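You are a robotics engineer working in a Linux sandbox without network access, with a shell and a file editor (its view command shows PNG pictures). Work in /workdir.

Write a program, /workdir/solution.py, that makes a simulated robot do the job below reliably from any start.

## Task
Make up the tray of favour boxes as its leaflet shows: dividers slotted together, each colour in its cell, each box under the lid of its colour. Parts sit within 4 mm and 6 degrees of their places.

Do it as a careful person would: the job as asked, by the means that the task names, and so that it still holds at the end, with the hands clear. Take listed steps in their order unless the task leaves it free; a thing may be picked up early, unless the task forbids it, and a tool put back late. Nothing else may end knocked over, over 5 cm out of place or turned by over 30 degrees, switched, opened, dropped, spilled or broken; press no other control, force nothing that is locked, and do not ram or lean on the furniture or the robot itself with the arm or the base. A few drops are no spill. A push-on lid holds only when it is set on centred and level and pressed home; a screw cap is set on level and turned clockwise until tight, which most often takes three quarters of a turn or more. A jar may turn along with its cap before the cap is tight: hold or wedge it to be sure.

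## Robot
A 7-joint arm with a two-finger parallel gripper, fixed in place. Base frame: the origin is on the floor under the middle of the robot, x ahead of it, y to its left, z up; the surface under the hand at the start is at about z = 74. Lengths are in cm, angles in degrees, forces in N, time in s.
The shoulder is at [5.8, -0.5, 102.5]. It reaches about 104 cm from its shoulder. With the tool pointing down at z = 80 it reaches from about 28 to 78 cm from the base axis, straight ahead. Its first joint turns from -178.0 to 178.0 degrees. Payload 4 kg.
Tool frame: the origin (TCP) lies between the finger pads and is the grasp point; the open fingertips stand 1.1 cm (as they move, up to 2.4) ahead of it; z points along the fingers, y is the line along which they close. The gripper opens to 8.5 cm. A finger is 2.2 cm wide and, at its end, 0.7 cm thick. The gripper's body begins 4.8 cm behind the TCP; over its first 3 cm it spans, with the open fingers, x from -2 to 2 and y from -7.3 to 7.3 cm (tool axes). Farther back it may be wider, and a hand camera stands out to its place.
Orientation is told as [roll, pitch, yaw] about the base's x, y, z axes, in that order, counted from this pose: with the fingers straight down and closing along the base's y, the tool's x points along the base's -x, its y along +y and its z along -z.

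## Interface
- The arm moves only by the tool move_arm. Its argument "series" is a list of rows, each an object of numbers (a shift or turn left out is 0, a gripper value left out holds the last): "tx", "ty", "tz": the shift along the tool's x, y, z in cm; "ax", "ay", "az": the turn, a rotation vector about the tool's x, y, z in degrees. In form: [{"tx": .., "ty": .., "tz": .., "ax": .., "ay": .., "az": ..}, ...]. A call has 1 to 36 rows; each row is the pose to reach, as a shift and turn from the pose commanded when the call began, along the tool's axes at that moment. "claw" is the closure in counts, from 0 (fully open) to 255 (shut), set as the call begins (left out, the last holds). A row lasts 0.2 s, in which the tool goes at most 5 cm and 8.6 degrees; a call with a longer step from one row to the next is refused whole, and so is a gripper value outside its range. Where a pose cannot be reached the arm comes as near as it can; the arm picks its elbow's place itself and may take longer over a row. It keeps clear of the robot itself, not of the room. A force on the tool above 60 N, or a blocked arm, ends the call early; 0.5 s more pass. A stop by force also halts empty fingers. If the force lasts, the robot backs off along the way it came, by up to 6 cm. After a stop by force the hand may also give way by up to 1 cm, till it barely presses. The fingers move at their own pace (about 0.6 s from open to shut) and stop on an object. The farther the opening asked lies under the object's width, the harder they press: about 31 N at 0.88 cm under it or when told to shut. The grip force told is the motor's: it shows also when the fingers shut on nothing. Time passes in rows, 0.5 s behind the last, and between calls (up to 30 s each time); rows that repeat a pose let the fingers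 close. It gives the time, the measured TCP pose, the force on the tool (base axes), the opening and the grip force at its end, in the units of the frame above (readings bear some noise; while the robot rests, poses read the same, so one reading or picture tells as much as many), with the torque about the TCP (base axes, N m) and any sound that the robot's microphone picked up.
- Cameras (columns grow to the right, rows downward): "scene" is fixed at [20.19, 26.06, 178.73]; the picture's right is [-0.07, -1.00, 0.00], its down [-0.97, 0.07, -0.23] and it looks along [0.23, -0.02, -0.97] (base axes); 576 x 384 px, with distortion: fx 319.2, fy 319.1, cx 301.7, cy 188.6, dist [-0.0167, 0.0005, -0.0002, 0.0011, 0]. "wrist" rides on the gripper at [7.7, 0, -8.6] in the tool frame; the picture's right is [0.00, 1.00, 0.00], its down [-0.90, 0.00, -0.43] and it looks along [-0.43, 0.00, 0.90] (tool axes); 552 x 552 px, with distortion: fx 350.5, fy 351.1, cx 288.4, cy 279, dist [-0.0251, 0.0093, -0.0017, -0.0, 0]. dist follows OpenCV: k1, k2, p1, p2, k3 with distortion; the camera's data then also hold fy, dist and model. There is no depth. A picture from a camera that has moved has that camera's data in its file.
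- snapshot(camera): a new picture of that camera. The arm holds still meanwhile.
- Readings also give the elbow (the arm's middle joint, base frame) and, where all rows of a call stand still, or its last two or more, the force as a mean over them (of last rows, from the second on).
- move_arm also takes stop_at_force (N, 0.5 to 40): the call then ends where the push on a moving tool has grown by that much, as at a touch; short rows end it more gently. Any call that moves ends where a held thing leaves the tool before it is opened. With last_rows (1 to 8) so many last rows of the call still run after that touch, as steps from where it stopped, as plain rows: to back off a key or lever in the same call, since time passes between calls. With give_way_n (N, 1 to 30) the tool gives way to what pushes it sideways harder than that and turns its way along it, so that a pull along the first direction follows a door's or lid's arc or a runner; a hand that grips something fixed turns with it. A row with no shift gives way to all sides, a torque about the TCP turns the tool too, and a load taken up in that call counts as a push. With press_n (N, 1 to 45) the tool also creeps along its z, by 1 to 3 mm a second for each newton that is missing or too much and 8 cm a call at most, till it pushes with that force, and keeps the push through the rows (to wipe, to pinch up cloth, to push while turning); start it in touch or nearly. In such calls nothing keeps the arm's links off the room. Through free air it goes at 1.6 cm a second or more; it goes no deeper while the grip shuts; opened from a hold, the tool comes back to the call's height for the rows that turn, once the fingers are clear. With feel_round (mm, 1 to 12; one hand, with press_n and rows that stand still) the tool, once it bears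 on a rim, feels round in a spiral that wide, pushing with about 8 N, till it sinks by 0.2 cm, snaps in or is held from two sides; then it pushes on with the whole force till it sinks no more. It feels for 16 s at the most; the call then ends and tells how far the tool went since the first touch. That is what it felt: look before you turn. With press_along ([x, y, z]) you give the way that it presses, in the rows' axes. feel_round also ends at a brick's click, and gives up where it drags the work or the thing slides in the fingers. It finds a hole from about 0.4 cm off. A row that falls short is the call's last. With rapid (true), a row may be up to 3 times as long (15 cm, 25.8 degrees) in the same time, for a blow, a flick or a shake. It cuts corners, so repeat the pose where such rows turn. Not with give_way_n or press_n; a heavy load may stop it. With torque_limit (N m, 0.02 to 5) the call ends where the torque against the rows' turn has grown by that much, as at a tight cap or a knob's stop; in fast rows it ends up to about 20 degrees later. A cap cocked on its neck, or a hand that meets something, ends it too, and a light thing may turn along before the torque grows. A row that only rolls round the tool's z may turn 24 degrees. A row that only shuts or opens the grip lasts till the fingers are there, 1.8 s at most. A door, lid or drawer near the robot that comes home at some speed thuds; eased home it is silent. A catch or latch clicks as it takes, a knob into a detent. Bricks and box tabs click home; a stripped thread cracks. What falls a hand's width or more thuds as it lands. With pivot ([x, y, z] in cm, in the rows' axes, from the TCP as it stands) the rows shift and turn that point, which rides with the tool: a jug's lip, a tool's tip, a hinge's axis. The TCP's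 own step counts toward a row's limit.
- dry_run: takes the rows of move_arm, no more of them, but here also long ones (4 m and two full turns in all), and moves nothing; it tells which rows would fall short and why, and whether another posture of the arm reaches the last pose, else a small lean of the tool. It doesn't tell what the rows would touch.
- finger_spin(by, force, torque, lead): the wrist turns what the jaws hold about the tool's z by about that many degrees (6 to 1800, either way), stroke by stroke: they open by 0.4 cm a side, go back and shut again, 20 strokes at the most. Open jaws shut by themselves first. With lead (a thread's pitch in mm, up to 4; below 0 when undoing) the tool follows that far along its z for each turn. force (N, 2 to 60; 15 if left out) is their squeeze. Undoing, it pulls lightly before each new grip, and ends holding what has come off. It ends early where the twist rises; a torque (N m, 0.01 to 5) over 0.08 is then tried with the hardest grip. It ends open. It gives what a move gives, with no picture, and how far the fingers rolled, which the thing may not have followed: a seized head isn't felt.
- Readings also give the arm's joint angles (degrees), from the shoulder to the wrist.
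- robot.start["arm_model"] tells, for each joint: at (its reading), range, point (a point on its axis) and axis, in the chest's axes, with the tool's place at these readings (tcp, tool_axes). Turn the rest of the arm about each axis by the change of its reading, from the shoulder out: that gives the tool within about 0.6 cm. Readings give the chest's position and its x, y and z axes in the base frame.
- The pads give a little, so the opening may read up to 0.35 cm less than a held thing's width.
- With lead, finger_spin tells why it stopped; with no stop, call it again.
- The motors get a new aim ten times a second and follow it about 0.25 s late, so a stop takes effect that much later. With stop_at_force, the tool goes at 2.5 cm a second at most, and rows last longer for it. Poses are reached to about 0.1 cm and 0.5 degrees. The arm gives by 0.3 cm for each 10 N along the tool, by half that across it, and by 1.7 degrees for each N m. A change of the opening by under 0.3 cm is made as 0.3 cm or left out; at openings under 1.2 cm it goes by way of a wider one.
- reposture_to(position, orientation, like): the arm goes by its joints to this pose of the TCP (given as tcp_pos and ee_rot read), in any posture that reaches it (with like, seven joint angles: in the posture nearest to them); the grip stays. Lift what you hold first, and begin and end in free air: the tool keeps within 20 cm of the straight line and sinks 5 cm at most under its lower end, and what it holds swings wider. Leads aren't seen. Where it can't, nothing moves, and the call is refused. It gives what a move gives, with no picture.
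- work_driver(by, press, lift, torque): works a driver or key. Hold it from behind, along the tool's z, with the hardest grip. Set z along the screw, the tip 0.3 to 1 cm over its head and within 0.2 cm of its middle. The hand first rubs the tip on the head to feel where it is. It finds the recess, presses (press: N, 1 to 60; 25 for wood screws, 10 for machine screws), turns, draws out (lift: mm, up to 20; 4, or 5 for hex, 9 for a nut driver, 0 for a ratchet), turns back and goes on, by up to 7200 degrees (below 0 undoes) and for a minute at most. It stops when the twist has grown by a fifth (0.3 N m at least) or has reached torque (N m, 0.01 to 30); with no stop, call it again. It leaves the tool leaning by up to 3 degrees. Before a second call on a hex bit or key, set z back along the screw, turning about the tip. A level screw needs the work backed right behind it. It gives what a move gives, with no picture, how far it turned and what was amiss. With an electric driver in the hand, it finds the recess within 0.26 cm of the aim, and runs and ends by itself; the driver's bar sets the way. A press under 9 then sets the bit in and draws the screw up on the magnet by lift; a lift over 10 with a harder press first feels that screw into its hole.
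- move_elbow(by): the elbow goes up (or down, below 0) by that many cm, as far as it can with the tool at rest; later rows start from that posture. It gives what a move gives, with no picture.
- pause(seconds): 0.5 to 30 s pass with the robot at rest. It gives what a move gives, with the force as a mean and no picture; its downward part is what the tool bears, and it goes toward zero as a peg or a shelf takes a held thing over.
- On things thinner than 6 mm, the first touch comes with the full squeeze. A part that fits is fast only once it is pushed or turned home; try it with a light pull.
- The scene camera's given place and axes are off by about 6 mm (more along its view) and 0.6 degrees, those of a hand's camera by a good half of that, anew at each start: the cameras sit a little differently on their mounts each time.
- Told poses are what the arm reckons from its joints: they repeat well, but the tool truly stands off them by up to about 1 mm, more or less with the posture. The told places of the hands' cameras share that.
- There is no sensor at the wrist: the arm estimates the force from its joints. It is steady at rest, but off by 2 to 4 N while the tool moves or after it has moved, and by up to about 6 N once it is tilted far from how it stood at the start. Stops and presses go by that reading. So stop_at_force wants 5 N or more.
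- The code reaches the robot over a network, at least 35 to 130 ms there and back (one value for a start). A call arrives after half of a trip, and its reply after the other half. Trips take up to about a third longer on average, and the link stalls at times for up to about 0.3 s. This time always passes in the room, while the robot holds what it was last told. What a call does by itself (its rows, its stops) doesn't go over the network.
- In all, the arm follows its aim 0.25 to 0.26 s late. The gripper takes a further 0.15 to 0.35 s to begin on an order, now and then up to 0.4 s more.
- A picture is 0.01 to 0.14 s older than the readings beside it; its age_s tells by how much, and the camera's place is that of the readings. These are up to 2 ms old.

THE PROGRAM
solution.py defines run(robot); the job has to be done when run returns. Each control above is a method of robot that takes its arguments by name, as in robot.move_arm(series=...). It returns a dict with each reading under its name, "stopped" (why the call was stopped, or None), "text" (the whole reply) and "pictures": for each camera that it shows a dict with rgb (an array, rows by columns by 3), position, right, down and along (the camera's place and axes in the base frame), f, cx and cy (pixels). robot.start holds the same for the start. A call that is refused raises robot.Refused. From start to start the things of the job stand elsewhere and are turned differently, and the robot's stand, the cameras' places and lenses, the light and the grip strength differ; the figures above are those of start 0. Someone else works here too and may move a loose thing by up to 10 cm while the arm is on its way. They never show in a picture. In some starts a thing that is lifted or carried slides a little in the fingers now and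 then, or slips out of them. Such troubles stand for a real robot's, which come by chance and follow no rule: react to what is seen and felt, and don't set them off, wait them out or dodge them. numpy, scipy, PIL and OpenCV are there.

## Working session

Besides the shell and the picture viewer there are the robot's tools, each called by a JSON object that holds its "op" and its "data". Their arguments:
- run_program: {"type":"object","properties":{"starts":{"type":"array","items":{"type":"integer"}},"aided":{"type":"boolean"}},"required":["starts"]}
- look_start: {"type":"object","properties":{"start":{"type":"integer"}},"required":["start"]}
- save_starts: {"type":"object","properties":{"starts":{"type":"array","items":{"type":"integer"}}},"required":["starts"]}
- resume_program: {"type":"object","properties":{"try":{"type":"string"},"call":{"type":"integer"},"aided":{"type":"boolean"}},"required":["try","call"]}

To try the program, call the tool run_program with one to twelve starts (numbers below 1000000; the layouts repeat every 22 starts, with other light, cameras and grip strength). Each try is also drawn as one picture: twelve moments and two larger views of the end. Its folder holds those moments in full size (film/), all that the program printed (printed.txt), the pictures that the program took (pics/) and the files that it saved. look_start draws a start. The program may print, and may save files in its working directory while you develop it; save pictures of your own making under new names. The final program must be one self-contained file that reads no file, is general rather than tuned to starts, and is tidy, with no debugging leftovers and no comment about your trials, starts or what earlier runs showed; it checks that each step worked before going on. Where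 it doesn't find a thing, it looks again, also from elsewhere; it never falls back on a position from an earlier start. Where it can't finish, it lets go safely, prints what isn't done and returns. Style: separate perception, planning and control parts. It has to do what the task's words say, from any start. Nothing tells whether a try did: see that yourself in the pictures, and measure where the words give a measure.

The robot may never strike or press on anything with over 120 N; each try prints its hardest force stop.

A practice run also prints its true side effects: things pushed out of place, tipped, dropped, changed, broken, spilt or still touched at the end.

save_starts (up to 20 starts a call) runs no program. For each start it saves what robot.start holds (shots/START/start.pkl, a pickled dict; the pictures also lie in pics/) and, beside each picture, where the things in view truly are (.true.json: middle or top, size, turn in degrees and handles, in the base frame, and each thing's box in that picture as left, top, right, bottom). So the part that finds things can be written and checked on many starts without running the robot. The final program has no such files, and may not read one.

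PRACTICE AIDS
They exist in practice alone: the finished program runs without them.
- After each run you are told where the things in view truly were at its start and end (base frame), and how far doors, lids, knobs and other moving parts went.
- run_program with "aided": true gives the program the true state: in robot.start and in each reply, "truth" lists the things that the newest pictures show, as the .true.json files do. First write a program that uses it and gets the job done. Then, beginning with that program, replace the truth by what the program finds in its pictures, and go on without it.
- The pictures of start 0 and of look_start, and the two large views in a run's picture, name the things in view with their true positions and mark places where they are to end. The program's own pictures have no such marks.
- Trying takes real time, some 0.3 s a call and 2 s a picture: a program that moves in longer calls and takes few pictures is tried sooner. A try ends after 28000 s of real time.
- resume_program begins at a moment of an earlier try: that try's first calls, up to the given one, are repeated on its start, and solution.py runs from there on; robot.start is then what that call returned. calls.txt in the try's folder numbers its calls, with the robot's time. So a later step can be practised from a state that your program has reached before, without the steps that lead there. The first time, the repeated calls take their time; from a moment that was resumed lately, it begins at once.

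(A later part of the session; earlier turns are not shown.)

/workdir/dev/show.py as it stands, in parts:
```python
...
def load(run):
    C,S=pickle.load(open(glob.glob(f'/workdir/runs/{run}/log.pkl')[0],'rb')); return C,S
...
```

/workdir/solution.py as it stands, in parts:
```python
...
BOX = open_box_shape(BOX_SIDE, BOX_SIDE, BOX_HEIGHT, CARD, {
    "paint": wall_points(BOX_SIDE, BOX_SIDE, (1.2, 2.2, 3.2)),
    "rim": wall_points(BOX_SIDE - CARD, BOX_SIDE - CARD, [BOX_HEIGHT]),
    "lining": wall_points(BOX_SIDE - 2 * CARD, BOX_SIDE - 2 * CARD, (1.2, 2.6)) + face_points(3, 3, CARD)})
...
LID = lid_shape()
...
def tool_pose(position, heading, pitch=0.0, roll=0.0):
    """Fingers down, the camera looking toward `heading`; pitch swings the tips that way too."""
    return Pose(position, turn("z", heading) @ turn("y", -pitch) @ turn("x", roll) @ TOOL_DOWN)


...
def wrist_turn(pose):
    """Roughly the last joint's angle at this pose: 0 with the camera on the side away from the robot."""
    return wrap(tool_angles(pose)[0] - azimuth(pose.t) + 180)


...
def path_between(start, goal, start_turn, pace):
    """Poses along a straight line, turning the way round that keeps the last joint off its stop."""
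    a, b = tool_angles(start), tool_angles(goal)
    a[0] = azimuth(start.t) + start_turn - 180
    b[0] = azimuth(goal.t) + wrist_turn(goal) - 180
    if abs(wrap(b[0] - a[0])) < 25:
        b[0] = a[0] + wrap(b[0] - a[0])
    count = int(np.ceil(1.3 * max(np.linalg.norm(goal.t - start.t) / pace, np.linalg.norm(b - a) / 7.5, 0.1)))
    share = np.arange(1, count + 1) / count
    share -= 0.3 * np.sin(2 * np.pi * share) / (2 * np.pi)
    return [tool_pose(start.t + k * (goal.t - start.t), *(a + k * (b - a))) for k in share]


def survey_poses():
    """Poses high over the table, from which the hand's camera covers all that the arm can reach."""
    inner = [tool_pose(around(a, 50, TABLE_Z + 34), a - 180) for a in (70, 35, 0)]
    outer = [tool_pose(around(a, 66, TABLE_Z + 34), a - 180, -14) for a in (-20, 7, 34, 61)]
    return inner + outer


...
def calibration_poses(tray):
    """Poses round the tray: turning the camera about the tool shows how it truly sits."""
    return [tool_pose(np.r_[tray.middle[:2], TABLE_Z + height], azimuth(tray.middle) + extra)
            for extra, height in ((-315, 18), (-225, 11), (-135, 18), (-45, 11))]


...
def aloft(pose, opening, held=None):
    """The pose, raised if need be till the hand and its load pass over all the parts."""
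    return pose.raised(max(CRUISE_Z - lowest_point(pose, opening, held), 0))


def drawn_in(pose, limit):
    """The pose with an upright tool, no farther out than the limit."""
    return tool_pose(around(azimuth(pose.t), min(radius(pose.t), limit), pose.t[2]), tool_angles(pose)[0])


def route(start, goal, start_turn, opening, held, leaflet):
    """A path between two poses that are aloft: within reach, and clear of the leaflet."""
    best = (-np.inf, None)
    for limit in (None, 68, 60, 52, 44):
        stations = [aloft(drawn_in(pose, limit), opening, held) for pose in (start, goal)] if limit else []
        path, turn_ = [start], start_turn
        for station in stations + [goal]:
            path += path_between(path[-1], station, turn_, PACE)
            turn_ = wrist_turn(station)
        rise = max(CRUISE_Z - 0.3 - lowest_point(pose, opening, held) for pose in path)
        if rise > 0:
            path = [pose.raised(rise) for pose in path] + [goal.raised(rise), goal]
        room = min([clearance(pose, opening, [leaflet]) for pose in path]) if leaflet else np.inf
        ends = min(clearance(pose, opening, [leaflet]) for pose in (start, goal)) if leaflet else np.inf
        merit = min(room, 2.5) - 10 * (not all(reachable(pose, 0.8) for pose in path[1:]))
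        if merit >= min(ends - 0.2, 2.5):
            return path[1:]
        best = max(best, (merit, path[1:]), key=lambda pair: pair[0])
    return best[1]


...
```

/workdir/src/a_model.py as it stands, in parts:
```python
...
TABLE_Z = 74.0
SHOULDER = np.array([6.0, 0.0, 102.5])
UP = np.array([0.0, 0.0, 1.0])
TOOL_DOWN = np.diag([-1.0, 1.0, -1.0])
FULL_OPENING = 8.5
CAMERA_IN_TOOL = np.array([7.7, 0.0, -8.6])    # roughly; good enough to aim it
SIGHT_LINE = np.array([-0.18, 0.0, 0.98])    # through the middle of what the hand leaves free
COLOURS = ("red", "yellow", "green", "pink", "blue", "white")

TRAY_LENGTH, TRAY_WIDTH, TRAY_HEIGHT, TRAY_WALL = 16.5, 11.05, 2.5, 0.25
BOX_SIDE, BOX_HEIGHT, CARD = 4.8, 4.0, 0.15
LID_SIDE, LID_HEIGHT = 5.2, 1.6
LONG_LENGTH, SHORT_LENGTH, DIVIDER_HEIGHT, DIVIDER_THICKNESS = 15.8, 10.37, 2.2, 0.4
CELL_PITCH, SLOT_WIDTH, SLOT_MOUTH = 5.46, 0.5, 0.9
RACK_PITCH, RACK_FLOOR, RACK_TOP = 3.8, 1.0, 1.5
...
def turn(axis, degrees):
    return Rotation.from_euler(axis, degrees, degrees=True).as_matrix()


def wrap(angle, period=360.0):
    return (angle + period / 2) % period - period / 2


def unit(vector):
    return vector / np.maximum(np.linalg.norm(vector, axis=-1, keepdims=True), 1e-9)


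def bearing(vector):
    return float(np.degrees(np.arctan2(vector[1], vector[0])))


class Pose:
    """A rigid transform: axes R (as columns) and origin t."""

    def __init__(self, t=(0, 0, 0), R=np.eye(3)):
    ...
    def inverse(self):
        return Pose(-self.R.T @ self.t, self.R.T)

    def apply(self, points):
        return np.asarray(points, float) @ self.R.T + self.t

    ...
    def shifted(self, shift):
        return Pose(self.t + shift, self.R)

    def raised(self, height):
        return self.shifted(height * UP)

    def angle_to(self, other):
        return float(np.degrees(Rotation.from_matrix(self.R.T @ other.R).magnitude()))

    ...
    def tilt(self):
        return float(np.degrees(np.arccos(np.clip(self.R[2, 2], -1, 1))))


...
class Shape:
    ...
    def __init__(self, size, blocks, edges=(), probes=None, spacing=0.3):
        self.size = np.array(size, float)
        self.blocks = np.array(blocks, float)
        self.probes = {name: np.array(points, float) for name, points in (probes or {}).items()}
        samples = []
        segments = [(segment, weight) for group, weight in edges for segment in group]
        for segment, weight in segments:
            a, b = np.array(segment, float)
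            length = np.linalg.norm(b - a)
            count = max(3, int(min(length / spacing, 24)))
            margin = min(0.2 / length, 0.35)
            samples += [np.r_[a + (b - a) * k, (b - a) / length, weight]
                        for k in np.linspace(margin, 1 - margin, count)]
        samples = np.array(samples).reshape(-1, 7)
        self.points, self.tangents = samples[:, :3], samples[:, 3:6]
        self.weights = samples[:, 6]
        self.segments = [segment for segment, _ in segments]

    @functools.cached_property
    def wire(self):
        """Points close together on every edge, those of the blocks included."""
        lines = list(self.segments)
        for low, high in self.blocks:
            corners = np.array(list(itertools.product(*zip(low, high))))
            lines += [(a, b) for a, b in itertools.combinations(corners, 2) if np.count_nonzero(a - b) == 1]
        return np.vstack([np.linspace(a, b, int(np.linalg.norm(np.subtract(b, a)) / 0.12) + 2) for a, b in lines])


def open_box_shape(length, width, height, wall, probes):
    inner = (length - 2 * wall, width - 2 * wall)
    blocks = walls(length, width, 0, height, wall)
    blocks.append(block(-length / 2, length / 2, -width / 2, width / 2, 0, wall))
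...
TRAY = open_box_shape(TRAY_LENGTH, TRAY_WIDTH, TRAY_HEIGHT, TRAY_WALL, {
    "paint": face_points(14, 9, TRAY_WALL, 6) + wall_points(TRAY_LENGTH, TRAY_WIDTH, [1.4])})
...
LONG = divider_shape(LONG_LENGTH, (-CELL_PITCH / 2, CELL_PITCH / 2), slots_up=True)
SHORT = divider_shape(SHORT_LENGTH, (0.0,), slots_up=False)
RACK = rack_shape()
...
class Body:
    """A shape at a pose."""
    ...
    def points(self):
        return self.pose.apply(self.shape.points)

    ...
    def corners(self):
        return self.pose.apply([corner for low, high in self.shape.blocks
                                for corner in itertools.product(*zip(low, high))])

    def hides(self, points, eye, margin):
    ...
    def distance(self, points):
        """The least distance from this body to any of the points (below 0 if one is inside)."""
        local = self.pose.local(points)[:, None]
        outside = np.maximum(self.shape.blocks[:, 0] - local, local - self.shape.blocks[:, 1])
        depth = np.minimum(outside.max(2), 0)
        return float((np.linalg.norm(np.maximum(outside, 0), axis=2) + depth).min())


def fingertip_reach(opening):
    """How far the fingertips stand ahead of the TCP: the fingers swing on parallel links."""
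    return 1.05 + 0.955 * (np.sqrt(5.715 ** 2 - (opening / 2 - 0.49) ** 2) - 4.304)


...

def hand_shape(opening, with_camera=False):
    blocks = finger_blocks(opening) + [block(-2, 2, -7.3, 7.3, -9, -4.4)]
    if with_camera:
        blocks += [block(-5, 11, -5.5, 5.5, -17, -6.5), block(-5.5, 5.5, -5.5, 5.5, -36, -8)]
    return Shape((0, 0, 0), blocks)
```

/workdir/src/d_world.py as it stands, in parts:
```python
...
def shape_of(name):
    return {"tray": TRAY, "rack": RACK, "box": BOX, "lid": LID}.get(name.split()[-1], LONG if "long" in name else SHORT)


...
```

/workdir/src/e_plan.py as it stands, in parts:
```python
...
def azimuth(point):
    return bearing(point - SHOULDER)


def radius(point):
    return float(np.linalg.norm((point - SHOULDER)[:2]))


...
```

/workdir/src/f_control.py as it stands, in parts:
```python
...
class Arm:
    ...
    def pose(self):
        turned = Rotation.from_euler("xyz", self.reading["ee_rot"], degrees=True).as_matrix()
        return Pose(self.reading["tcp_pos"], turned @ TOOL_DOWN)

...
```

View /workdir/start0/pics/000_scene.png

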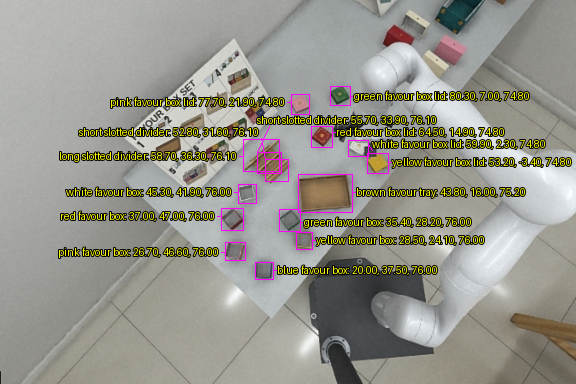

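```bash
cd /workdir && python dev/cases.py | tr '|' '\n' | cut -c1-110 | paste - - | column -t -s$'\t' | cut -c1-170; cat dev/t14.py; grep -h -i "STOP" runs/01[12]_*/notes.txt | grep -v "lower" | sed 's/\[[0-9]*\] //; s/[0-9.-]\+/N/g' | sort | uniq -c | sort -rn | head
```

```text
exec(open('/workdir/dev/cases.py').read().split("if __name__")[0])
import time
LAST=[]
def note(*a): LAST[:]=a
ims=[]
for c in all_cases():
    if len(sys.argv)>1 and c['id'] not in sys.argv[1:]: continue
    t0=time.time(); views=case_views(c); known=case_known(c)
    credit,b=find_fallen(views,shape_of(c['name']),paint_of(c['name']),c['point'],13,known)
    t=min(c['all'],key=lambda t:np.linalg.norm(t['centre']-b.middle)) if c['all'] else None
    err=np.linalg.norm(t['centre']-b.middle) if t else -1
    bad=not t or err>.2 or abs(t['tilt']-b.pose.tilt)>4
    rest=sorted([float(x) for x in LAST[1:]])[::-1]
    print(c['id'],c['name'][:9],f"{credit:.2f}/{next((x for x in rest if x<credit-.03),0):.2f} e{err:.2f} t{b.pose.tilt:.0f}/{t and t['tilt']} {time.time()-t0:.0f}s",'BAD' if bad else '',end=' | ',flush=True)
    if bad or len(sys.argv)>1: ims.append(cv2.resize(draw(views[1],[b],1,known)[:400,76:476],(330,330),interpolation=cv2.INTER_AREA))
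if ims: sheet(ims,5)
    173 STOP move_arm stopped in row N: the force on the tool changed by as much as was asked; the commanded pose now lies on the row's line, as far along as the tool got
      4 STOP move_arm stopped in row N: the held thing left the tool; the commanded pose is now the measured one
      2 SETBACK the arm stopped on its way (stopped in row N: the held thing left the tool; the commanded pose is now the measured one)bash: column: command not found
```

```bash
cd /workdir && python dev/cases.py | tr '|' '\n' | sed 's/np.float64//' | cut -c1-200 | paste - - - ; python - <<'E'
exec(open('/workdir/dev/lib.py').read())
import glob
# spacing statistics of the layouts
for f in sorted(glob.glob('/workdir/runs/012_*/log.pkl')):
    C,S=pickle.load(open(f,'rb')); s=S[0]
    P={n:Body(shape_of(n),Pose(*p)) for n,p in s['parts'].items()}
    loose=[n for n in P if shape_of(n) in (BOX,LID)]
    gaps=[min(P[m].distance(P[n].points()) for m in P if m!=n) for n in loose]
    print(f.split('/')[-2], 'tray r %.0f az %.0f'%(radius(P['tray'].middle),azimuth(P['tray'].middle)),'rack r %.0f'%radius(P['rack'].middle),'r',np.round(sorted(radius(P[n].middle) for n in loose)).astype(int),'min gap %.1f'%min(gaps), 'calls',len(C))
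E
```

```text
12.0 red lid 4 ((0.1), 74.8, 0) 	 12.1 white lid 4 ((0.2), 79.1, 0) 	 12.2 green lid 4 ((10.6), 74.8, 180) 
 12.3 pink lid 4 ((6.4), 74.8, 0) 	 12.4 yellow lid 4 None 	 13.0 red lid 4 ((0.7), 79.1, 0) 
 13.1 white lid 4 ((0.1), 74.8, 0) 	 13.2 green lid 4 ((6.9), 74.8, 180) 	 13.3 pink lid 4 ((3.8), 80.1, 22) 
 13.4 yellow lid 4 ((1.5), 79.8, 78) 	 13.5 blue lid 4 ((0.1), 74.8, 0) 	 14.0 red lid 4 ((8.0), 74.8, 0) 
 14.1 white lid 4 ((9.8), 79.1, 0) 	 14.2 green lid 4 ((0.1), 74.8, 0) 	 14.3 pink lid 4 ((0.1), 74.8, 0) 
 14.4 yellow lid 4 ((5.2), 75.8, 18) 	 14.5 blue lid 4 ((3.3), 79.9, 29) 	 15.0 long divide 4 ((5.9), 74.4, 75) 
 15.1 first short 4 ((2.2), 76.8, 17) 	 15.2 second shor 4 ((1.4), 76.7, 15) 	 15.3 red box 4 ((8.8), 76.4, 90) 
 15.4 white box 4 ((0.2), 77.6, 0) 	 15.5 red lid 4 ((0.1), 74.8, 0) 	 15.6 white lid 4 ((0.2), 74.8, 0) 
 15.7 pink lid 4 ((0.7), 76.3, 0) 	 17.0 long divide 4 ((2.9), 77.4, 90) 	 17.1 red box 4 ((7.5), 76.0, 0) 
 17.2 red lid 4 ((10.3), 75.9, 18) 	 17.3 white lid 4 ((7.3), 76.0, 150) 	 17.4 pink lid 4 None 
 18.0 second shor 4 ((2.2), 75.6, 107) 	 18.1 yellow box 4 ((10.0), 76.0, 0) 	 18.2 white box 4 ((5.6), 76.7, 90) 
 18.3 blue box 4 ((2.0), 77.3, 67) 	 18.4 pink box 4 ((0.1), 78.5, 0) 	 18.5 white lid 4 ((0.0), 74.8, 0) 
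 {'name': 'white favour box lid', 'centre': [58.9, 10.1, 74.8], 'size': [5.2, 5.2, 1.6], 'yaw': -71.0, 'tilt': 0, 'foot_top_z': [74.0, 75.6]}		
012_start10 tray r 43 az 39 rack r 67 r [43 43 48 54 55 56 56 61 61 65 69 76] min gap 2.2 calls 259
012_start11 tray r 48 az 44 rack r 65 r [36 39 53 55 56 58 60 61 62 70 72 73] min gap 1.7 calls 387
012_start3 tray r 45 az 44 rack r 63 r [38 41 46 50 50 53 53 57 57 63 69 74] min gap 2.5 calls 111
012_start5 tray r 47 az 19 rack r 64 r [42 46 51 57 59 61 66 67 69 73 74 83] min gap 2.0 calls 421
012_start6 tray r 54 az 35 rack r 70 r [42 43 44 45 51 57 60 62 65 68 75 76] min gap 1.6 calls 436
012_start7 tray r 56 az 56 rack r 66 r [43 45 48 50 53 55 60 65 68 69 74 74] min gap 2.0 calls 436
012_start8 tray r 48 az 27 rack r 66 r [39 43 45 51 54 58 62 64 66 67 72 86] min gap 2.4 calls 450
012_start9 tray r 44 az 11 rack r 64 r [41 43 48 51 53 60 60 66 67 68 74 80] min gap 1.6 calls 381
```

```bash
cd /workdir && grep -h "relocated" runs/0*/notes.txt | cut -c1-150; mkdir -p old && cp -r src old/src_ctx3 && python - <<'E'
import re
p='src/a_model.py'; s=open(p).read()
s=s.replace('''SIGHT_LINE = np.array([-0.18, 0.0, 0.98])    # through the middle of what the hand leaves free
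COLOURS = ("red", "yellow", "green", "pink", "blue", "white")
''','''SIGHT_LINE = np.array([-0.18, 0.0, 0.98])    # through the middle of what the hand leaves free
COLOURS = ("red", "yellow", "green", "pink", "blue", "white")
DIVIDERS = ("long divider", "first short divider", "second short divider")
BOXES, LIDS = (tuple(f"{colour} {kind}" for colour in COLOURS) for kind in ("box", "lid"))
''')
s=s.replace('''LID_SIDE, LID_HEIGHT = 5.2, 1.6
''','''LID_SIDE, LID_HEIGHT = 5.2, 1.6
LID_SEAT = 2.65    # of a lid's lower edge, over its box's foot
''')
s=s.replace('''def bearing(vector):
    return float(np.degrees(np.arctan2(vector[1], vector[0])))
''','''def bearing(vector):
    return float(np.degrees(np.arctan2(vector[1], vector[0])))


def angle_between(a, b):
    return float(np.degrees(np.arccos(np.clip(unit(a) @ unit(b), -1, 1))))
''')
s=s.replace('''    def angle_to(self, other):''','''    def backed(self, distance):
        """Drawn back along its own z."""
        return self.shifted(-distance * self.R[:, 2])

    def turned(self, axis, degrees):
        return Pose(self.t, self.R @ turn(axis, degrees))

    def angle_to(self, other):''')
s=s.replace('''        return float(np.degrees(np.arccos(np.clip(self.R[2, 2], -1, 1))))
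''','''        return angle_between(self.R[:, 2], UP)
''')
s=s.replace('''        self.segments = [segment for segment, _ in segments]

    @functools.cached_property
    def wire(self):
        """Points close together on every edge, those of the blocks included."""
        lines = list(self.segments)
''','''        self.segments = [segment for segment, _ in segments]
        self.corners = np.array([corner for low, high in self.blocks for corner in itertools.product(*zip(low, high))])

    @functools.cached_property
    def cloud(self):
        """Points all through the blocks, too close together for a finger to pass between them."""
        spacing = max(0.4, self.size[0] / 35)
        return np.array([point for low, high in self.blocks for point in itertools.product(
            *(np.linspace(a, b, int(np.ceil((b - a) / spacing)) + 1) for a, b in zip(low, high)))])

    @functools.cached_property
    def wire(self):
        """Points close together on every edge of the part itself, those of the blocks included."""
        lines = [(a, b) for a, b in self.segments if a[2] <= self.corners[:, 2].max()]
''')
s=s.replace('''        return self.pose.apply([corner for low, high in self.shape.blocks
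                                for corner in itertools.product(*zip(low, high))])
''','''        return self.pose.apply(self.shape.corners)

    def cloud(self):
        return self.pose.apply(self.shape.cloud)

    def carried(self, motion):
        return Body(self.shape, motion @ self.pose)
''')
s=s.replace('''        return float((np.linalg.norm(np.maximum(outside, 0), axis=2) + depth).min())
''','''        return float((np.linalg.norm(np.maximum(outside, 0), axis=2) + depth).min(initial=np.inf))


def shape_of(name):
    kinds = {"tray": TRAY, "rack": RACK, "box": BOX, "lid": LID, "divider": LONG if "long" in name else SHORT}
    return kinds[name.split()[-1]]


def paint_of(name):
    return name.split()[0] if shape_of(name) in (BOX, LID) else "brown"


def symmetry(shape):
    return 90 if shape in (BOX, LID) else 180


def lying(shape, R):
    """The shape's pose when it is turned by R and touches the plane z = 0, with its middle over the origin."""
    middle = R @ (0, 0, shape.size[2] / 2)
    return Pose((-middle[0], -middle[1], -(shape.corners @ R[2]).min()), R)
''')
s=s.replace('''def hand_shape(opening, with_camera=False):''','''@functools.lru_cache(maxsize=256)
def hand_shape(opening, with_camera=False):''')
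s=s.replace("with_camera","whole")
open(p,'w').write(s)
E
sed -n 1,20p src/a_model.py; python - <<'E'
import pickle
s=pickle.load(open('/workdir/runs/012_start8/log.pkl','rb'))[0]
import numpy as np
J=np.array([c[2]['joint angles'] for c in s if 'joint angles' in c[2]])
print(J.min(0),J.max(0)); print(J[::25].round())
E
```

```text
[305] relocated green lid {'green lid'} [43.92 16.05 75.25] [47.02 10.29 74.8 ]
[103] relocated first short divider set() [50.2  15.2  75.27] set()
[108] relocated second short divider set() [48.71 44.81 76.1 ] set()
[71] relocated second short divider set() [51.47 39.91 76.1 ] set()
"""Makes up a tray of favour boxes: dividers, six boxes and their lids, as the leaflet shows.

The parts of the program, in order: the kit's and the hand's geometry, perception, planning,
control, and the job itself. Lengths are in cm, angles in degrees, all in the base frame.
"""
import functools
import itertools

import cv2
import numpy as np
from scipy.optimize import linear_sum_assignment
from scipy.spatial.transform import Rotation

# ======================================================================================
# Geometry
# ======================================================================================

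TABLE_Z = 74.0
SHOULDER = np.array([6.0, 0.0, 102.5])
UP = np.array([0.0, 0.0, 1.0])
[ -19.1   13.8  -48.2   23.4  -12.    11.3 -124.3] [ 56.6  77.3  20.6 116.3  39.   88.5 143.6]
[[-11.  14. -46.  89.  10.  82. 144.]
 [ 29.  43.   3.  98.  -3.  38. -77.]
 [ 20.  64. -38.  50.  35.  75.  70.]
 [ 21.  43. -22.  91.  20.  49. -13.]
 [ 28.  42.   1.  90.  -1.  48. -80.]
 [ 23.  43.   2.  87.  -1.  50. -74.]
 [ 52.  52. -21.  73.  20.  59. -32.]
 [ 14.  35. -18. 100.  14.  47.  -2.]
 [  2.  64.  -9.  51.   9.  66.  -1.]
 [ 32.  42.   8.  91.  -6.  47. -75.]
 [  0.  48. -38.  86.  32.  57.  80.]
 [ 17.  45.   5.  91.  15.  18. -31.]
 [  9.  38. -16.  98.  14.  45.   5.]
 [ -5.  43. -39.  98.  34.  51.  78.]]
```

```bash
cd /workdir && cat > src/e_plan.py <<'E'


# ======================================================================================
# Planning: tool poses, reach and clearance
# ======================================================================================

UPPER_ARM, FOREARM, WRIST_LENGTH = 42.08, 31.43, 30.94    # the last: from the wrist's bend to the TCP
REACH = (26.0, 72.3)    # of the wrist's bend, from the shoulder
PACE = 4.0    # cm a row
HOVER, READY = 4.5, 2.2    # how far before a grip the hand stops to look, and starts to feel its way


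def tool_pose(position, heading, pitch=0.0, roll=0.0):
    """Fingers down, the camera looking toward `heading`; pitch swings the tips that way too."""
    return Pose(position, turn("z", heading) @ turn("y", -pitch) @ turn("x", roll) @ TOOL_DOWN)


def tool_angles(pose):
    heading, pitch, roll = Rotation.from_matrix(pose.R @ TOOL_DOWN).as_euler("ZYX", degrees=True)
    return np.array([heading, -pitch, roll])


def lean(pose):
    return 180 - pose.tilt


def azimuth(point):
    return bearing(point - SHOULDER)


def radius(point):
    return float(np.linalg.norm((point - SHOULDER)[:2]))


def around(azimuth_, radius_, z):
    return np.r_[SHOULDER[:2] + radius_ * turn("z", azimuth_)[:2, 0], z]


def wrist_turn(pose):
    """Roughly the last joint's angle at this pose: 0 with the camera on the side away from the robot."""
    return wrap(tool_angles(pose)[0] - azimuth(pose.t) + 180)


def reachable(pose, allowance=0.0):
    return REACH[0] < np.linalg.norm(pose.backed(WRIST_LENGTH).t - SHOULDER) < REACH[1] + allowance


def comfortable(pose, slack=0.0):
    """Whether the arm reaches the pose with its elbow up and the wrist neither straight nor at a stop."""
    if not reachable(pose, slack / 10):
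        return False
    wrist = pose.backed(WRIST_LENGTH).t - SHOULDER
    span = np.linalg.norm(wrist)
    dip = np.arccos(min((FOREARM ** 2 + span ** 2 - UPPER_ARM ** 2) / (2 * FOREARM * span), 1))
    across = unit(np.cross(UP, wrist))
    forearm = Rotation.from_rotvec(dip * across).apply(wrist)
    hinge = np.cross(forearm, pose.R[:, 2])
    rough = wrist_turn(pose)
    last_joint = rough + wrap(bearing(hinge @ pose.R[:, [1, 0]] * [-1, 1]) - rough)
    return (12 - slack < angle_between(forearm, pose.R[:, 2]) < 108 + slack
            and angle_between(hinge, across) < 80 + slack and max(abs(rough), abs(last_joint)) < 160 + slack)


def path_between(start, goal, start_turn, pace):
    """Poses along a straight line, turning the way round that keeps the last joint off its stop."""
    a, b = tool_angles(start), tool_angles(goal)
    a[0] = azimuth(start.t) + start_turn - 180
    b[0] = azimuth(goal.t) + wrist_turn(goal) - 180
    if abs(wrap(b[0] - a[0])) < 25:
        b[0] = a[0] + wrap(b[0] - a[0])
    turning = np.hypot(abs(b[0] - a[0]) + abs(b[2] - a[2]), b[1] - a[1])
    count = int(np.ceil(1.3 * max(np.linalg.norm(goal.t - start.t) / pace, turning / 7.5, 0.1)))
    share = np.arange(1, count + 1) / count
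    share -= 0.3 * np.sin(2 * np.pi * share) / (2 * np.pi)
    return [tool_pose(start.t + k * (goal.t - start.t), *(a + k * (b - a))) for k in share]


def lowest_point(pose, opening, held=None):
    corners = hand_shape(opening, whole=True).corners
    if held:
        corners = np.vstack([corners, held.corners()])
    return pose.apply(corners)[:, 2].min()


def gap_to(pose, opening, points, enough):
    """The least distance between the hand at this pose and the points, or `enough` if it is more."""
    hand = hand_shape(opening, whole=True)
    local = pose.local(points)
    near = np.abs(local[:, 1]) < 7.5 + enough
    local = local[near & (local[:, 2] < 2.5 + enough) & (np.abs(local[:, 0] - 3) < 8.5 + enough)]
    return min(Body(hand, Pose()).distance(local), enough)


class Room:
    """The space over the table: the things in it, and the level at which the hand passes over them."""

    def __init__(self, bodies, leaflet, uncertain=False):
        self.bodies = bodies
        self.leaflet = leaflet.cloud() if leaflet else np.zeros((0, 3))
        self.cloud = np.vstack([self.leaflet] + [body.cloud() for body in bodies])
        tops = [body.corners()[:, 2].max() for body in bodies]
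        self.level = max(tops + [TABLE_Z + (9.0 if uncertain else 4.5)]) + 1.5

    def about(self, point, reach):
        """The same room, with only what lies within reach of a point."""
        part = copy.copy(self)
        part.cloud = self.cloud[np.linalg.norm((self.cloud - point)[:, :2], axis=1) < reach]
        return part

    def clearance(self, pose, opening, enough=0.8):
        return min(gap_to(pose, opening, self.cloud, enough), lowest_point(pose, opening) - TABLE_Z)

    def aloft(self, pose, opening, held=None):
        """The pose, raised if need be till the hand and its load pass over all the parts."""
        return pose.raised(max(self.level - lowest_point(pose, opening, held), 0))

    def leeway(self, pose, opening, held):
        """The least clearance at a pose where a part is taken or left, and on the ways there and back."""
        closed = held.width
        stops = [(pose, opening), (pose, closed), (pose.backed(READY), opening), (pose.backed(HOVER), opening),
                 (self.aloft(pose.backed(HOVER), opening), opening), (self.aloft(pose, closed, held), closed)]
        least = np.inf
        for stop, width in stops:
            least = min(least, self.clearance(stop, width)) if least > 0 else least
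        return least if least < 0 or all(comfortable(stop) for stop, _ in stops) else -1.0

    def route(self, start, goal, start_turn, opening, held):
        """A path between two poses that are aloft: within reach, and clear of the leaflet."""
        wanted = min(gap_to(pose, opening, self.leaflet, 2.7) for pose in (start, goal)) - 0.2
        rated = []
        for limit in (None, 68, 60, 52, 44):
            stations = [self.aloft(drawn_in(pose, limit), opening, held) for pose in (start, goal)] if limit else []
            path, turn_ = [start], start_turn
            for station in stations + [goal]:
                path += path_between(path[-1], station, turn_, PACE)
                turn_ = wrist_turn(station)
            rise = max(self.level - 0.3 - lowest_point(pose, opening, held) for pose in path)
            if rise > 0:
                path = [start] + [pose.raised(rise) for pose in path] + path_between(goal.raised(rise), goal, turn_, PACE)
            merit = min(gap_to(pose, opening, self.leaflet, wanted) for pose in path)
            merit -= 10 * (not all(reachable(pose, 0.8) for pose in path[1:]))
            merit -= 0.1 * (not all(comfortable(pose, 10) for pose in path[1:] if lean(pose) > 20))
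            rated.append((merit, path[1:]))
            if merit >= wanted:
                break
        return max(rated, key=lambda pair: pair[0])[1]


def drawn_in(pose, limit):
    """The pose with an upright tool, no farther out than the limit."""
    return tool_pose(around(azimuth(pose.t), min(radius(pose.t), limit), pose.t[2]), tool_angles(pose)[0])


# ======================================================================================
# Planning: where to look from
# ======================================================================================


def survey_poses():
    """Poses high over the table, from which the hand's camera covers all that the arm can reach."""
    inner = [tool_pose(around(a, 50, TABLE_Z + 34), a - 180) for a in (70, 35, 0)]
    outer = [tool_pose(around(a, 66, TABLE_Z + 34), a - 180, -14) for a in (-20, 7, 34, 61)]
    return inner + outer


def leaflet_poses(tray):
    """Poses from which the camera faces the leaflet, which stands beyond the tray."""
    turns = [azimuth(tray.middle) + extra for extra in (-8, -28, 12, 32, 2, -18, 22, -45)]
    return [tool_pose(around(a, 66, TABLE_Z + 34), a - 180, -35) for a in turns]


def calibration_poses(tray, height):
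    """Poses round the tray: turning the camera about the tool shows how it truly sits."""
    return [tool_pose(np.r_[tray.middle[:2], TABLE_Z + height + more], azimuth(tray.middle) + extra)
            for extra, more in ((-315, 7), (-225, 0), (-135, 7), (-45, 0))]


def inspection_poses(point, distance, room):
    """Poses from which the camera sees a place from four sides, leaning out where the arm is too short."""
    point = np.r_[point[:2], TABLE_Z + 1]
    poses = []
    for extra in (-315, -225, -135, -45):
        for outward in (0, -8, 8, 16, 24, 32, 40, 48):
            R = turn("z", azimuth(point)) @ turn("y", -outward) @ turn("z", extra) @ turn("y", -10) @ TOOL_DOWN
            pose = room.aloft(Pose(point - R @ (CAMERA_IN_TOOL + distance * SIGHT_LINE), R), FULL_OPENING)
            if reachable(pose) and gap_to(pose, FULL_OPENING, room.leaflet, 3.0) == 3.0:
                poses.append(pose)
                break
    return poses


def search_points(first, ground):
    """Places to look at for a thing: where it should be, then all over the known part of the table."""
    hull = cv2.convexHull(np.float32(ground))
    grid = [around(a, r, TABLE_Z) for r in (38, 52, 66, 80) for a in np.arange(-60, 120, np.degrees(16 / r))]
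    grid = [point for point in grid if cv2.pointPolygonTest(hull, point[:2], True) > -12]
    return [first] + sorted(grid, key=lambda point: np.linalg.norm(point - first))


# ======================================================================================
# Planning: how to take a part, and how to put it down for a better grip
# ======================================================================================

LEAN_LIMIT = 62.0
TOP_GRIP = {BOX: 0.9, LID: 0.7, LONG: 1.3, SHORT: 1.3}    # how far the fingertips reach down a part's sides
GRIP_SPOTS = {LONG: (0.0, -4.6, 4.6, -6.6, 6.6), SHORT: (1.8, -1.8, -4.0, 4.0)}    # along a divider; the first is best
OVERHANG = 0.85    # of a flat divider's top edge, beyond the box that it is laid on
PAD = np.array([(x, 0, -z) for x in np.arange(-1.0, 1.1, 0.2) for z in np.arange(0.1, 3.0, 0.2)])


class Held(Body):
    """A part in the tool's frame, with its width between the jaws."""

    def __init__(self, shape, pose, width):
        super().__init__(shape, pose)
        self.width = width

    def tool_for(self, part_pose):
        return part_pose @ self.pose.inverse()


@functools.cache
def rests(shape):
    """(picks still needed, pose, base height) for each way in which a part can be put down."""
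    if shape in (BOX, LID):
        turns = [(1, np.eye(3))] + [(2, turn(axis, a)) for axis in "xy" for a in (-90, 90)] + [(3, turn("x", 180))]
        return [(picks, lying(shape, R), 0.0) for picks, R in turns]
    perch = (0, BOX_SIDE / 2 + OVERHANG - DIVIDER_HEIGHT / 2, BOX_HEIGHT)
    flat = [lying(shape, R).shifted(perch) for R in (turn("x", -90), turn("z", 180) @ turn("x", 90))]
    return ([(1, Pose(), 0.0)] + [(2, pose, BOX_HEIGHT) for pose in flat]
            + [(3, lying(shape, turn("x", a)), 0.0) for a in (-135, 135)])


def possible_rests(held, margin):
    """Those rests that a part can be brought to while it is held like this."""
    tools = [(rest, held.tool_for(rest[1])) for rest in rests(held.shape)]
    return [(*rest, lean(tool)) for rest, tool in tools
            if lean(tool) < LEAN_LIMIT - 10 * min(margin, 0) and lowest_point(tool, held.width) > margin]


class Grip:
    """A way to hold a part. `picks` counts the further picks before the part can go into the tray.

    A divider may be gripped askew: it then tips about its lower edge till it is square in the jaws.
    """

    def __init__(self, shape, tip, width, final=False, askew=0.0):
        tool = tip.backed(fingertip_reach(width))
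        self.held = Held(shape, tool.inverse(), width)
        self.on_part = Pose(R=turn("x", askew)) @ tool
        self.opening = round(width + max(1.3, 0.6 + 2 * DIVIDER_HEIGHT * np.sin(np.radians(abs(askew)))), 2)
        self.by_edges = width == DIVIDER_HEIGHT
        offsets = np.abs(tip.apply(PAD) - (0, 0, shape.size[2] / 2))
        self.contact = 0.04 * (offsets < shape.size / 2 + 1e-6).all(1).sum()
        options = [(picks, slant) for picks, _, _, slant in possible_rests(self.held, 0.12)]
        self.picks, slant = (0, 0.0) if final else min(options, default=(None, 0.0))
        self.merit = 0.2 * min(self.contact, 3) - 1e-4 * slant ** 2 - 0.03 * abs(askew)


@functools.cache
def grips(shape):
    """All the ways to hold a part, in the part's frame."""
    length, width, height = shape.size
    found = []
    if shape in (BOX, LID):
        for side, pitch in itertools.product((0, 90, 180, 270), range(-180, 180, 5)):
            axes = tool_pose((0, 0, height / 2), side, pitch)
            surface = (shape.size / 2 / np.maximum(np.abs(tool_pose((0, 0, 0), 0, pitch).R[:, 2]), 1e-6)).min()
            for offset, depth in itertools.product((0, -1.3, 1.3), (0.55, TOP_GRIP[shape], 1.25, 1.8, 2.4)):
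                final = (pitch, offset, depth) == (0, 0, TOP_GRIP[shape])
                found.append(Grip(shape, axes @ Pose((offset, 0, depth - surface)), width, final))
    else:
        for side, spot in itertools.product((0, 180), GRIP_SPOTS[shape]):
            frame = Pose(R=turn("z", side))
            for depth, askew in itertools.product((TOP_GRIP[shape], 1.0, 0.8), (*range(-14, 15, 2), -35, -30, -22, 22, 30, 35)):
                final = (spot, depth) == (GRIP_SPOTS[shape][0], TOP_GRIP[shape]) and abs(askew) < 15
                found.append(Grip(shape, frame @ tool_pose((spot, 0, height - depth), 0), width, final, askew))
            for pitch in (-45, -30, -15, 15, 30, 45):
                found.append(Grip(shape, frame @ tool_pose((spot, 0, height - 1.0), 0, pitch), width))
            found.append(Grip(shape, frame @ tool_pose((spot, 0, 1.3), 0, 0, 180), width))
            for roll, pitch in itertools.product((-90, 90), (0, -20, 20)):
                axes = frame @ tool_pose((spot, 0, height / 2), 0, 0, roll).turned("y", pitch)
                found.append(Grip(shape, axes.backed(1.1 * np.sin(np.radians(abs(pitch))) - 0.05), height))
    return [grip for grip in found if grip.picks is not None and (grip.by_edges or grip.contact > 1.1)]


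def choose_grip(body, room, whim=lambda: 0.0, most_picks=3):
    """The grip that needs the fewest further picks, with room for the hand and little lean; or None."""
    room, own = room.about(body.middle, 40), body.cloud()
    ranked = []
    for grip in grips(body.shape):
        pose = body.pose @ grip.on_part
        if grip.picks <= most_picks and lean(pose) < LEAN_LIMIT and reachable(pose):
            prior = grip.merit - 10 * grip.picks - 1e-4 * lean(pose) ** 2 - 0.001 * abs(wrist_turn(pose))
            ranked.append((prior + whim(), grip, pose))
    best = (-np.inf, None)
    for prior, grip, pose in sorted(ranked, key=lambda entry: -entry[0]):
        if prior + 0.8 < best[0]:
            break
        leeway = room.leeway(pose, grip.opening, grip.held)
        if leeway > 0.05 and prior + leeway > best[0] and gap_to(pose, grip.opening, own, 0.1) == 0.1:
            best = (prior + leeway, grip)
    return best[1]


def free_sites(room, ground, origin, count=8):
    """Places between the known things, within upright reach, with much room round them."""
    hull = cv2.convexHull(np.float32(ground))
    tree = cKDTree(room.cloud[:, :2])
    spots = [around(a, r, TABLE_Z) for a in np.arange(-40, 100, 2.0) for r in np.arange(40, 67, 2.0)]
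    spots = [spot for spot in spots if cv2.pointPolygonTest(hull, spot[:2], False) > 0]
    spots.sort(key=lambda spot: 0.03 * np.linalg.norm(spot - origin) - min(tree.query(spot[:2])[0], 8.0))
    chosen = []
    for spot in spots:
        if len(chosen) < count and all(np.linalg.norm(spot - other) > 3.5 for other in chosen):
            chosen.append(spot)
    return [Pose.flat(*spot, yaw) for spot in chosen for yaw in range(0, 360, 15)]


def choose_rest(held, room, ground, origin, whim=lambda: 0.0):
    """Where and how to put the held part down so that its next grip is a better one; or None."""
    stands = [body for body in room.bodies
              if body.shape is BOX and body.pose.tilt < 1 and abs(body.pose.t[2] - TABLE_Z) < 0.1]
    perches = [stand.pose.turned("z", yaw) for stand in stands for yaw in (0, 90, 180, 270)]
    sites = free_sites(room, ground, origin)
    rated = []
    for picks, rest, base, slant in possible_rests(held, -0.3):
        for site in perches if base else sites:
            body = Body(held.shape, site @ rest)
            tool, near = held.tool_for(body.pose), room.about(site.t, 40)
            space = 3.0 if base else min(body.distance(near.about(site.t, 12).cloud), 3.0)
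            if space > 0.7 and comfortable(tool):
                leeway = near.leeway(tool.raised(0.5), held.width + 1.6, held)
                if leeway > 0.2:
                    rated.append((leeway + 0.4 * space - 10 * picks - 0.01 * np.linalg.norm(site.t - origin)
                                  - 0.002 * abs(wrist_turn(tool)) + whim(), picks, body))
    rated.sort(key=lambda entry: -entry[0])
    for _, picks, body in rated[:30]:
        if choose_grip(body, room, most_picks=picks - 1):
            return body
    return rated[0][2] if rated else None


# ======================================================================================
# Planning: the places in the tray, and the ways into them
# ======================================================================================

RIM = TRAY_HEIGHT - TRAY_WALL
# For each part: how deep it goes, how far its first corner dips, how high its middle is when that
# corner is in, and its shifts toward that corner, first to clear the wall and then to meet it.
ENTRIES = {LONG: (RIM, 0.4, -0.05, -0.25, 0.12), SHORT: (RIM, 0.4, -0.05, -0.25, 0.12),
           BOX: (RIM, 0.5, 0.12, -0.25, 0.12), LID: (BOX_HEIGHT - LID_SEAT, 0.55, 0.15, 0.17, -0.1)}


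def assembly_steps(colour_plan):
    """{name: place on the tray's floor} in the leaflet's order: dividers, back row, front row, lids."""
    steps = dict(zip(DIVIDERS, [Pose()] + [Pose.flat(s * CELL_PITCH / 2, 0, 0, 90) for s in (-1, 1)]))
    cells = [Pose(((k % 3 - 1) * CELL_PITCH, (0.5 - k // 3) * CELL_PITCH, 0)) for k in range(6)]
    steps.update({f"{colour_plan[k]} box": cells[k] for k in (0, 1, 2, 3, 5, 4)})
    steps.update({f"{colour_plan[k]} lid": cells[k].raised(LID_SEAT) for k in range(6)})
    return steps


def references(name):
    """The things that a part's place is measured from."""
    return {LID: [name.replace("lid", "box")], SHORT: ["tray", "long divider"]}.get(shape_of(name), ["tray"])


def place_of(name, steps, parts):
    """A part's place, as the things that it fits onto truly stand."""
    place = parts["tray"].pose.raised(TRAY_WALL) @ steps[name]
    base = parts.get(references(name)[-1])
    if base and base.shape is BOX:
        return base.pose.raised(LID_SEAT)
    if base and base.shape is LONG:
        slots = place.local(base.pose.apply([(s * CELL_PITCH / 2, 0, 0) for s in (-1, 1)]))
        return place @ Pose(np.clip(min(slots, key=np.linalg.norm), (-0.06, -0.12, 0), (0.06, 0.12, 0)))
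    return place


def sits_at(body, place):
    offset = place.local(body.pose.t)
    twist = abs(wrap(body.pose.yaw - place.yaw, symmetry(body.shape)))
    return (np.linalg.norm(offset[:2]) < 0.35 and abs(offset[2]) < 0.3 and body.pose.tilt < 5.5
            and twist < (2.5 if body.shape is LONG else 5.5))


class Entry:
    """A way into a place: one corner dips in and meets the wall, then the part comes level and goes down."""

    def __init__(self, held, spin, corner, fall):
        self.spin, self.corner, self.fall = spin, np.array([*corner, 0.0]), fall
        self.depth, dip, lift, clear, meet = ENTRIES[held.shape]
        lever = self.corner * held.shape.size / 2
        dipped = Rotation.from_rotvec(np.cross(UP, lever) * dip / (lever @ lever)).as_matrix()
        level = max(-0.5, fall - self.depth)
        stations = [(clear, dip + 0.35, dipped), (clear, lift, dipped), (meet, lift, dipped),
                    (meet, level, np.eye(3)), (0, max(level - 0.1, fall - self.depth), np.eye(3))]
        self.stations = [Pose(shift * self.corner + (self.depth + z) * UP, R).turned("z", spin)
                         for shift, z, R in stations]

    def tool_path(self, held, place):
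        return [held.tool_for(place @ station) for station in self.stations]

    def seated(self, place):
        return place.turned("z", self.spin)


def choose_entry(held, place, room, whim=lambda: 0.0):
    """The way in on which the fingers get lowest and the part keeps farthest from its neighbours; or None."""
    shape, near = held.shape, room.about(place.t, 25)
    rivals = [body.cloud() for body in room.bodies if body.shape is shape is LID]
    rivals = np.vstack([np.zeros((0, 3))] + rivals)
    corners = itertools.product((-1, 1), (-1, 1) if shape in (BOX, LID) else (0,))
    rated = []
    for corner, spin in itertools.product(corners, range(0, 360, symmetry(shape))):
        tool = held.tool_for(place.turned("z", spin))
        fall = next((h for h in np.arange(0, 1.5, 0.05)
                     if min(near.clearance(tool.raised(h), held.width + more) for more in (0, 0.6)) > 0.12), 1.5)
        entry = Entry(held, spin, corner, fall)
        path = entry.tool_path(held, place)
        if all(comfortable(pose, 4) for pose in path + [room.aloft(tool, held.width, held)]):
            fingers = min(near.clearance(pose, held.width, 0.3) for pose in path[:3])
            gap = min(Body(shape, place @ entry.stations[1]).distance(rivals), 0.4)
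            rated.append((2 * fingers + 2 * gap - fall - 0.001 * abs(wrist_turn(tool)) + 0.3 * whim(), entry))
    return max(rated, key=lambda pair: pair[0])[1] if rated else None
E
python - <<'E'
p='/workdir/src/a_model.py'; s=open(p).read()
s=s.replace("import functools\n","import copy\nimport functools\n").replace("from scipy.spatial.transform","from scipy.spatial import cKDTree\nfrom scipy.spatial.transform")
open(p,'w').write(s)
E
python --version
```

```text
Python 3.13.15
```

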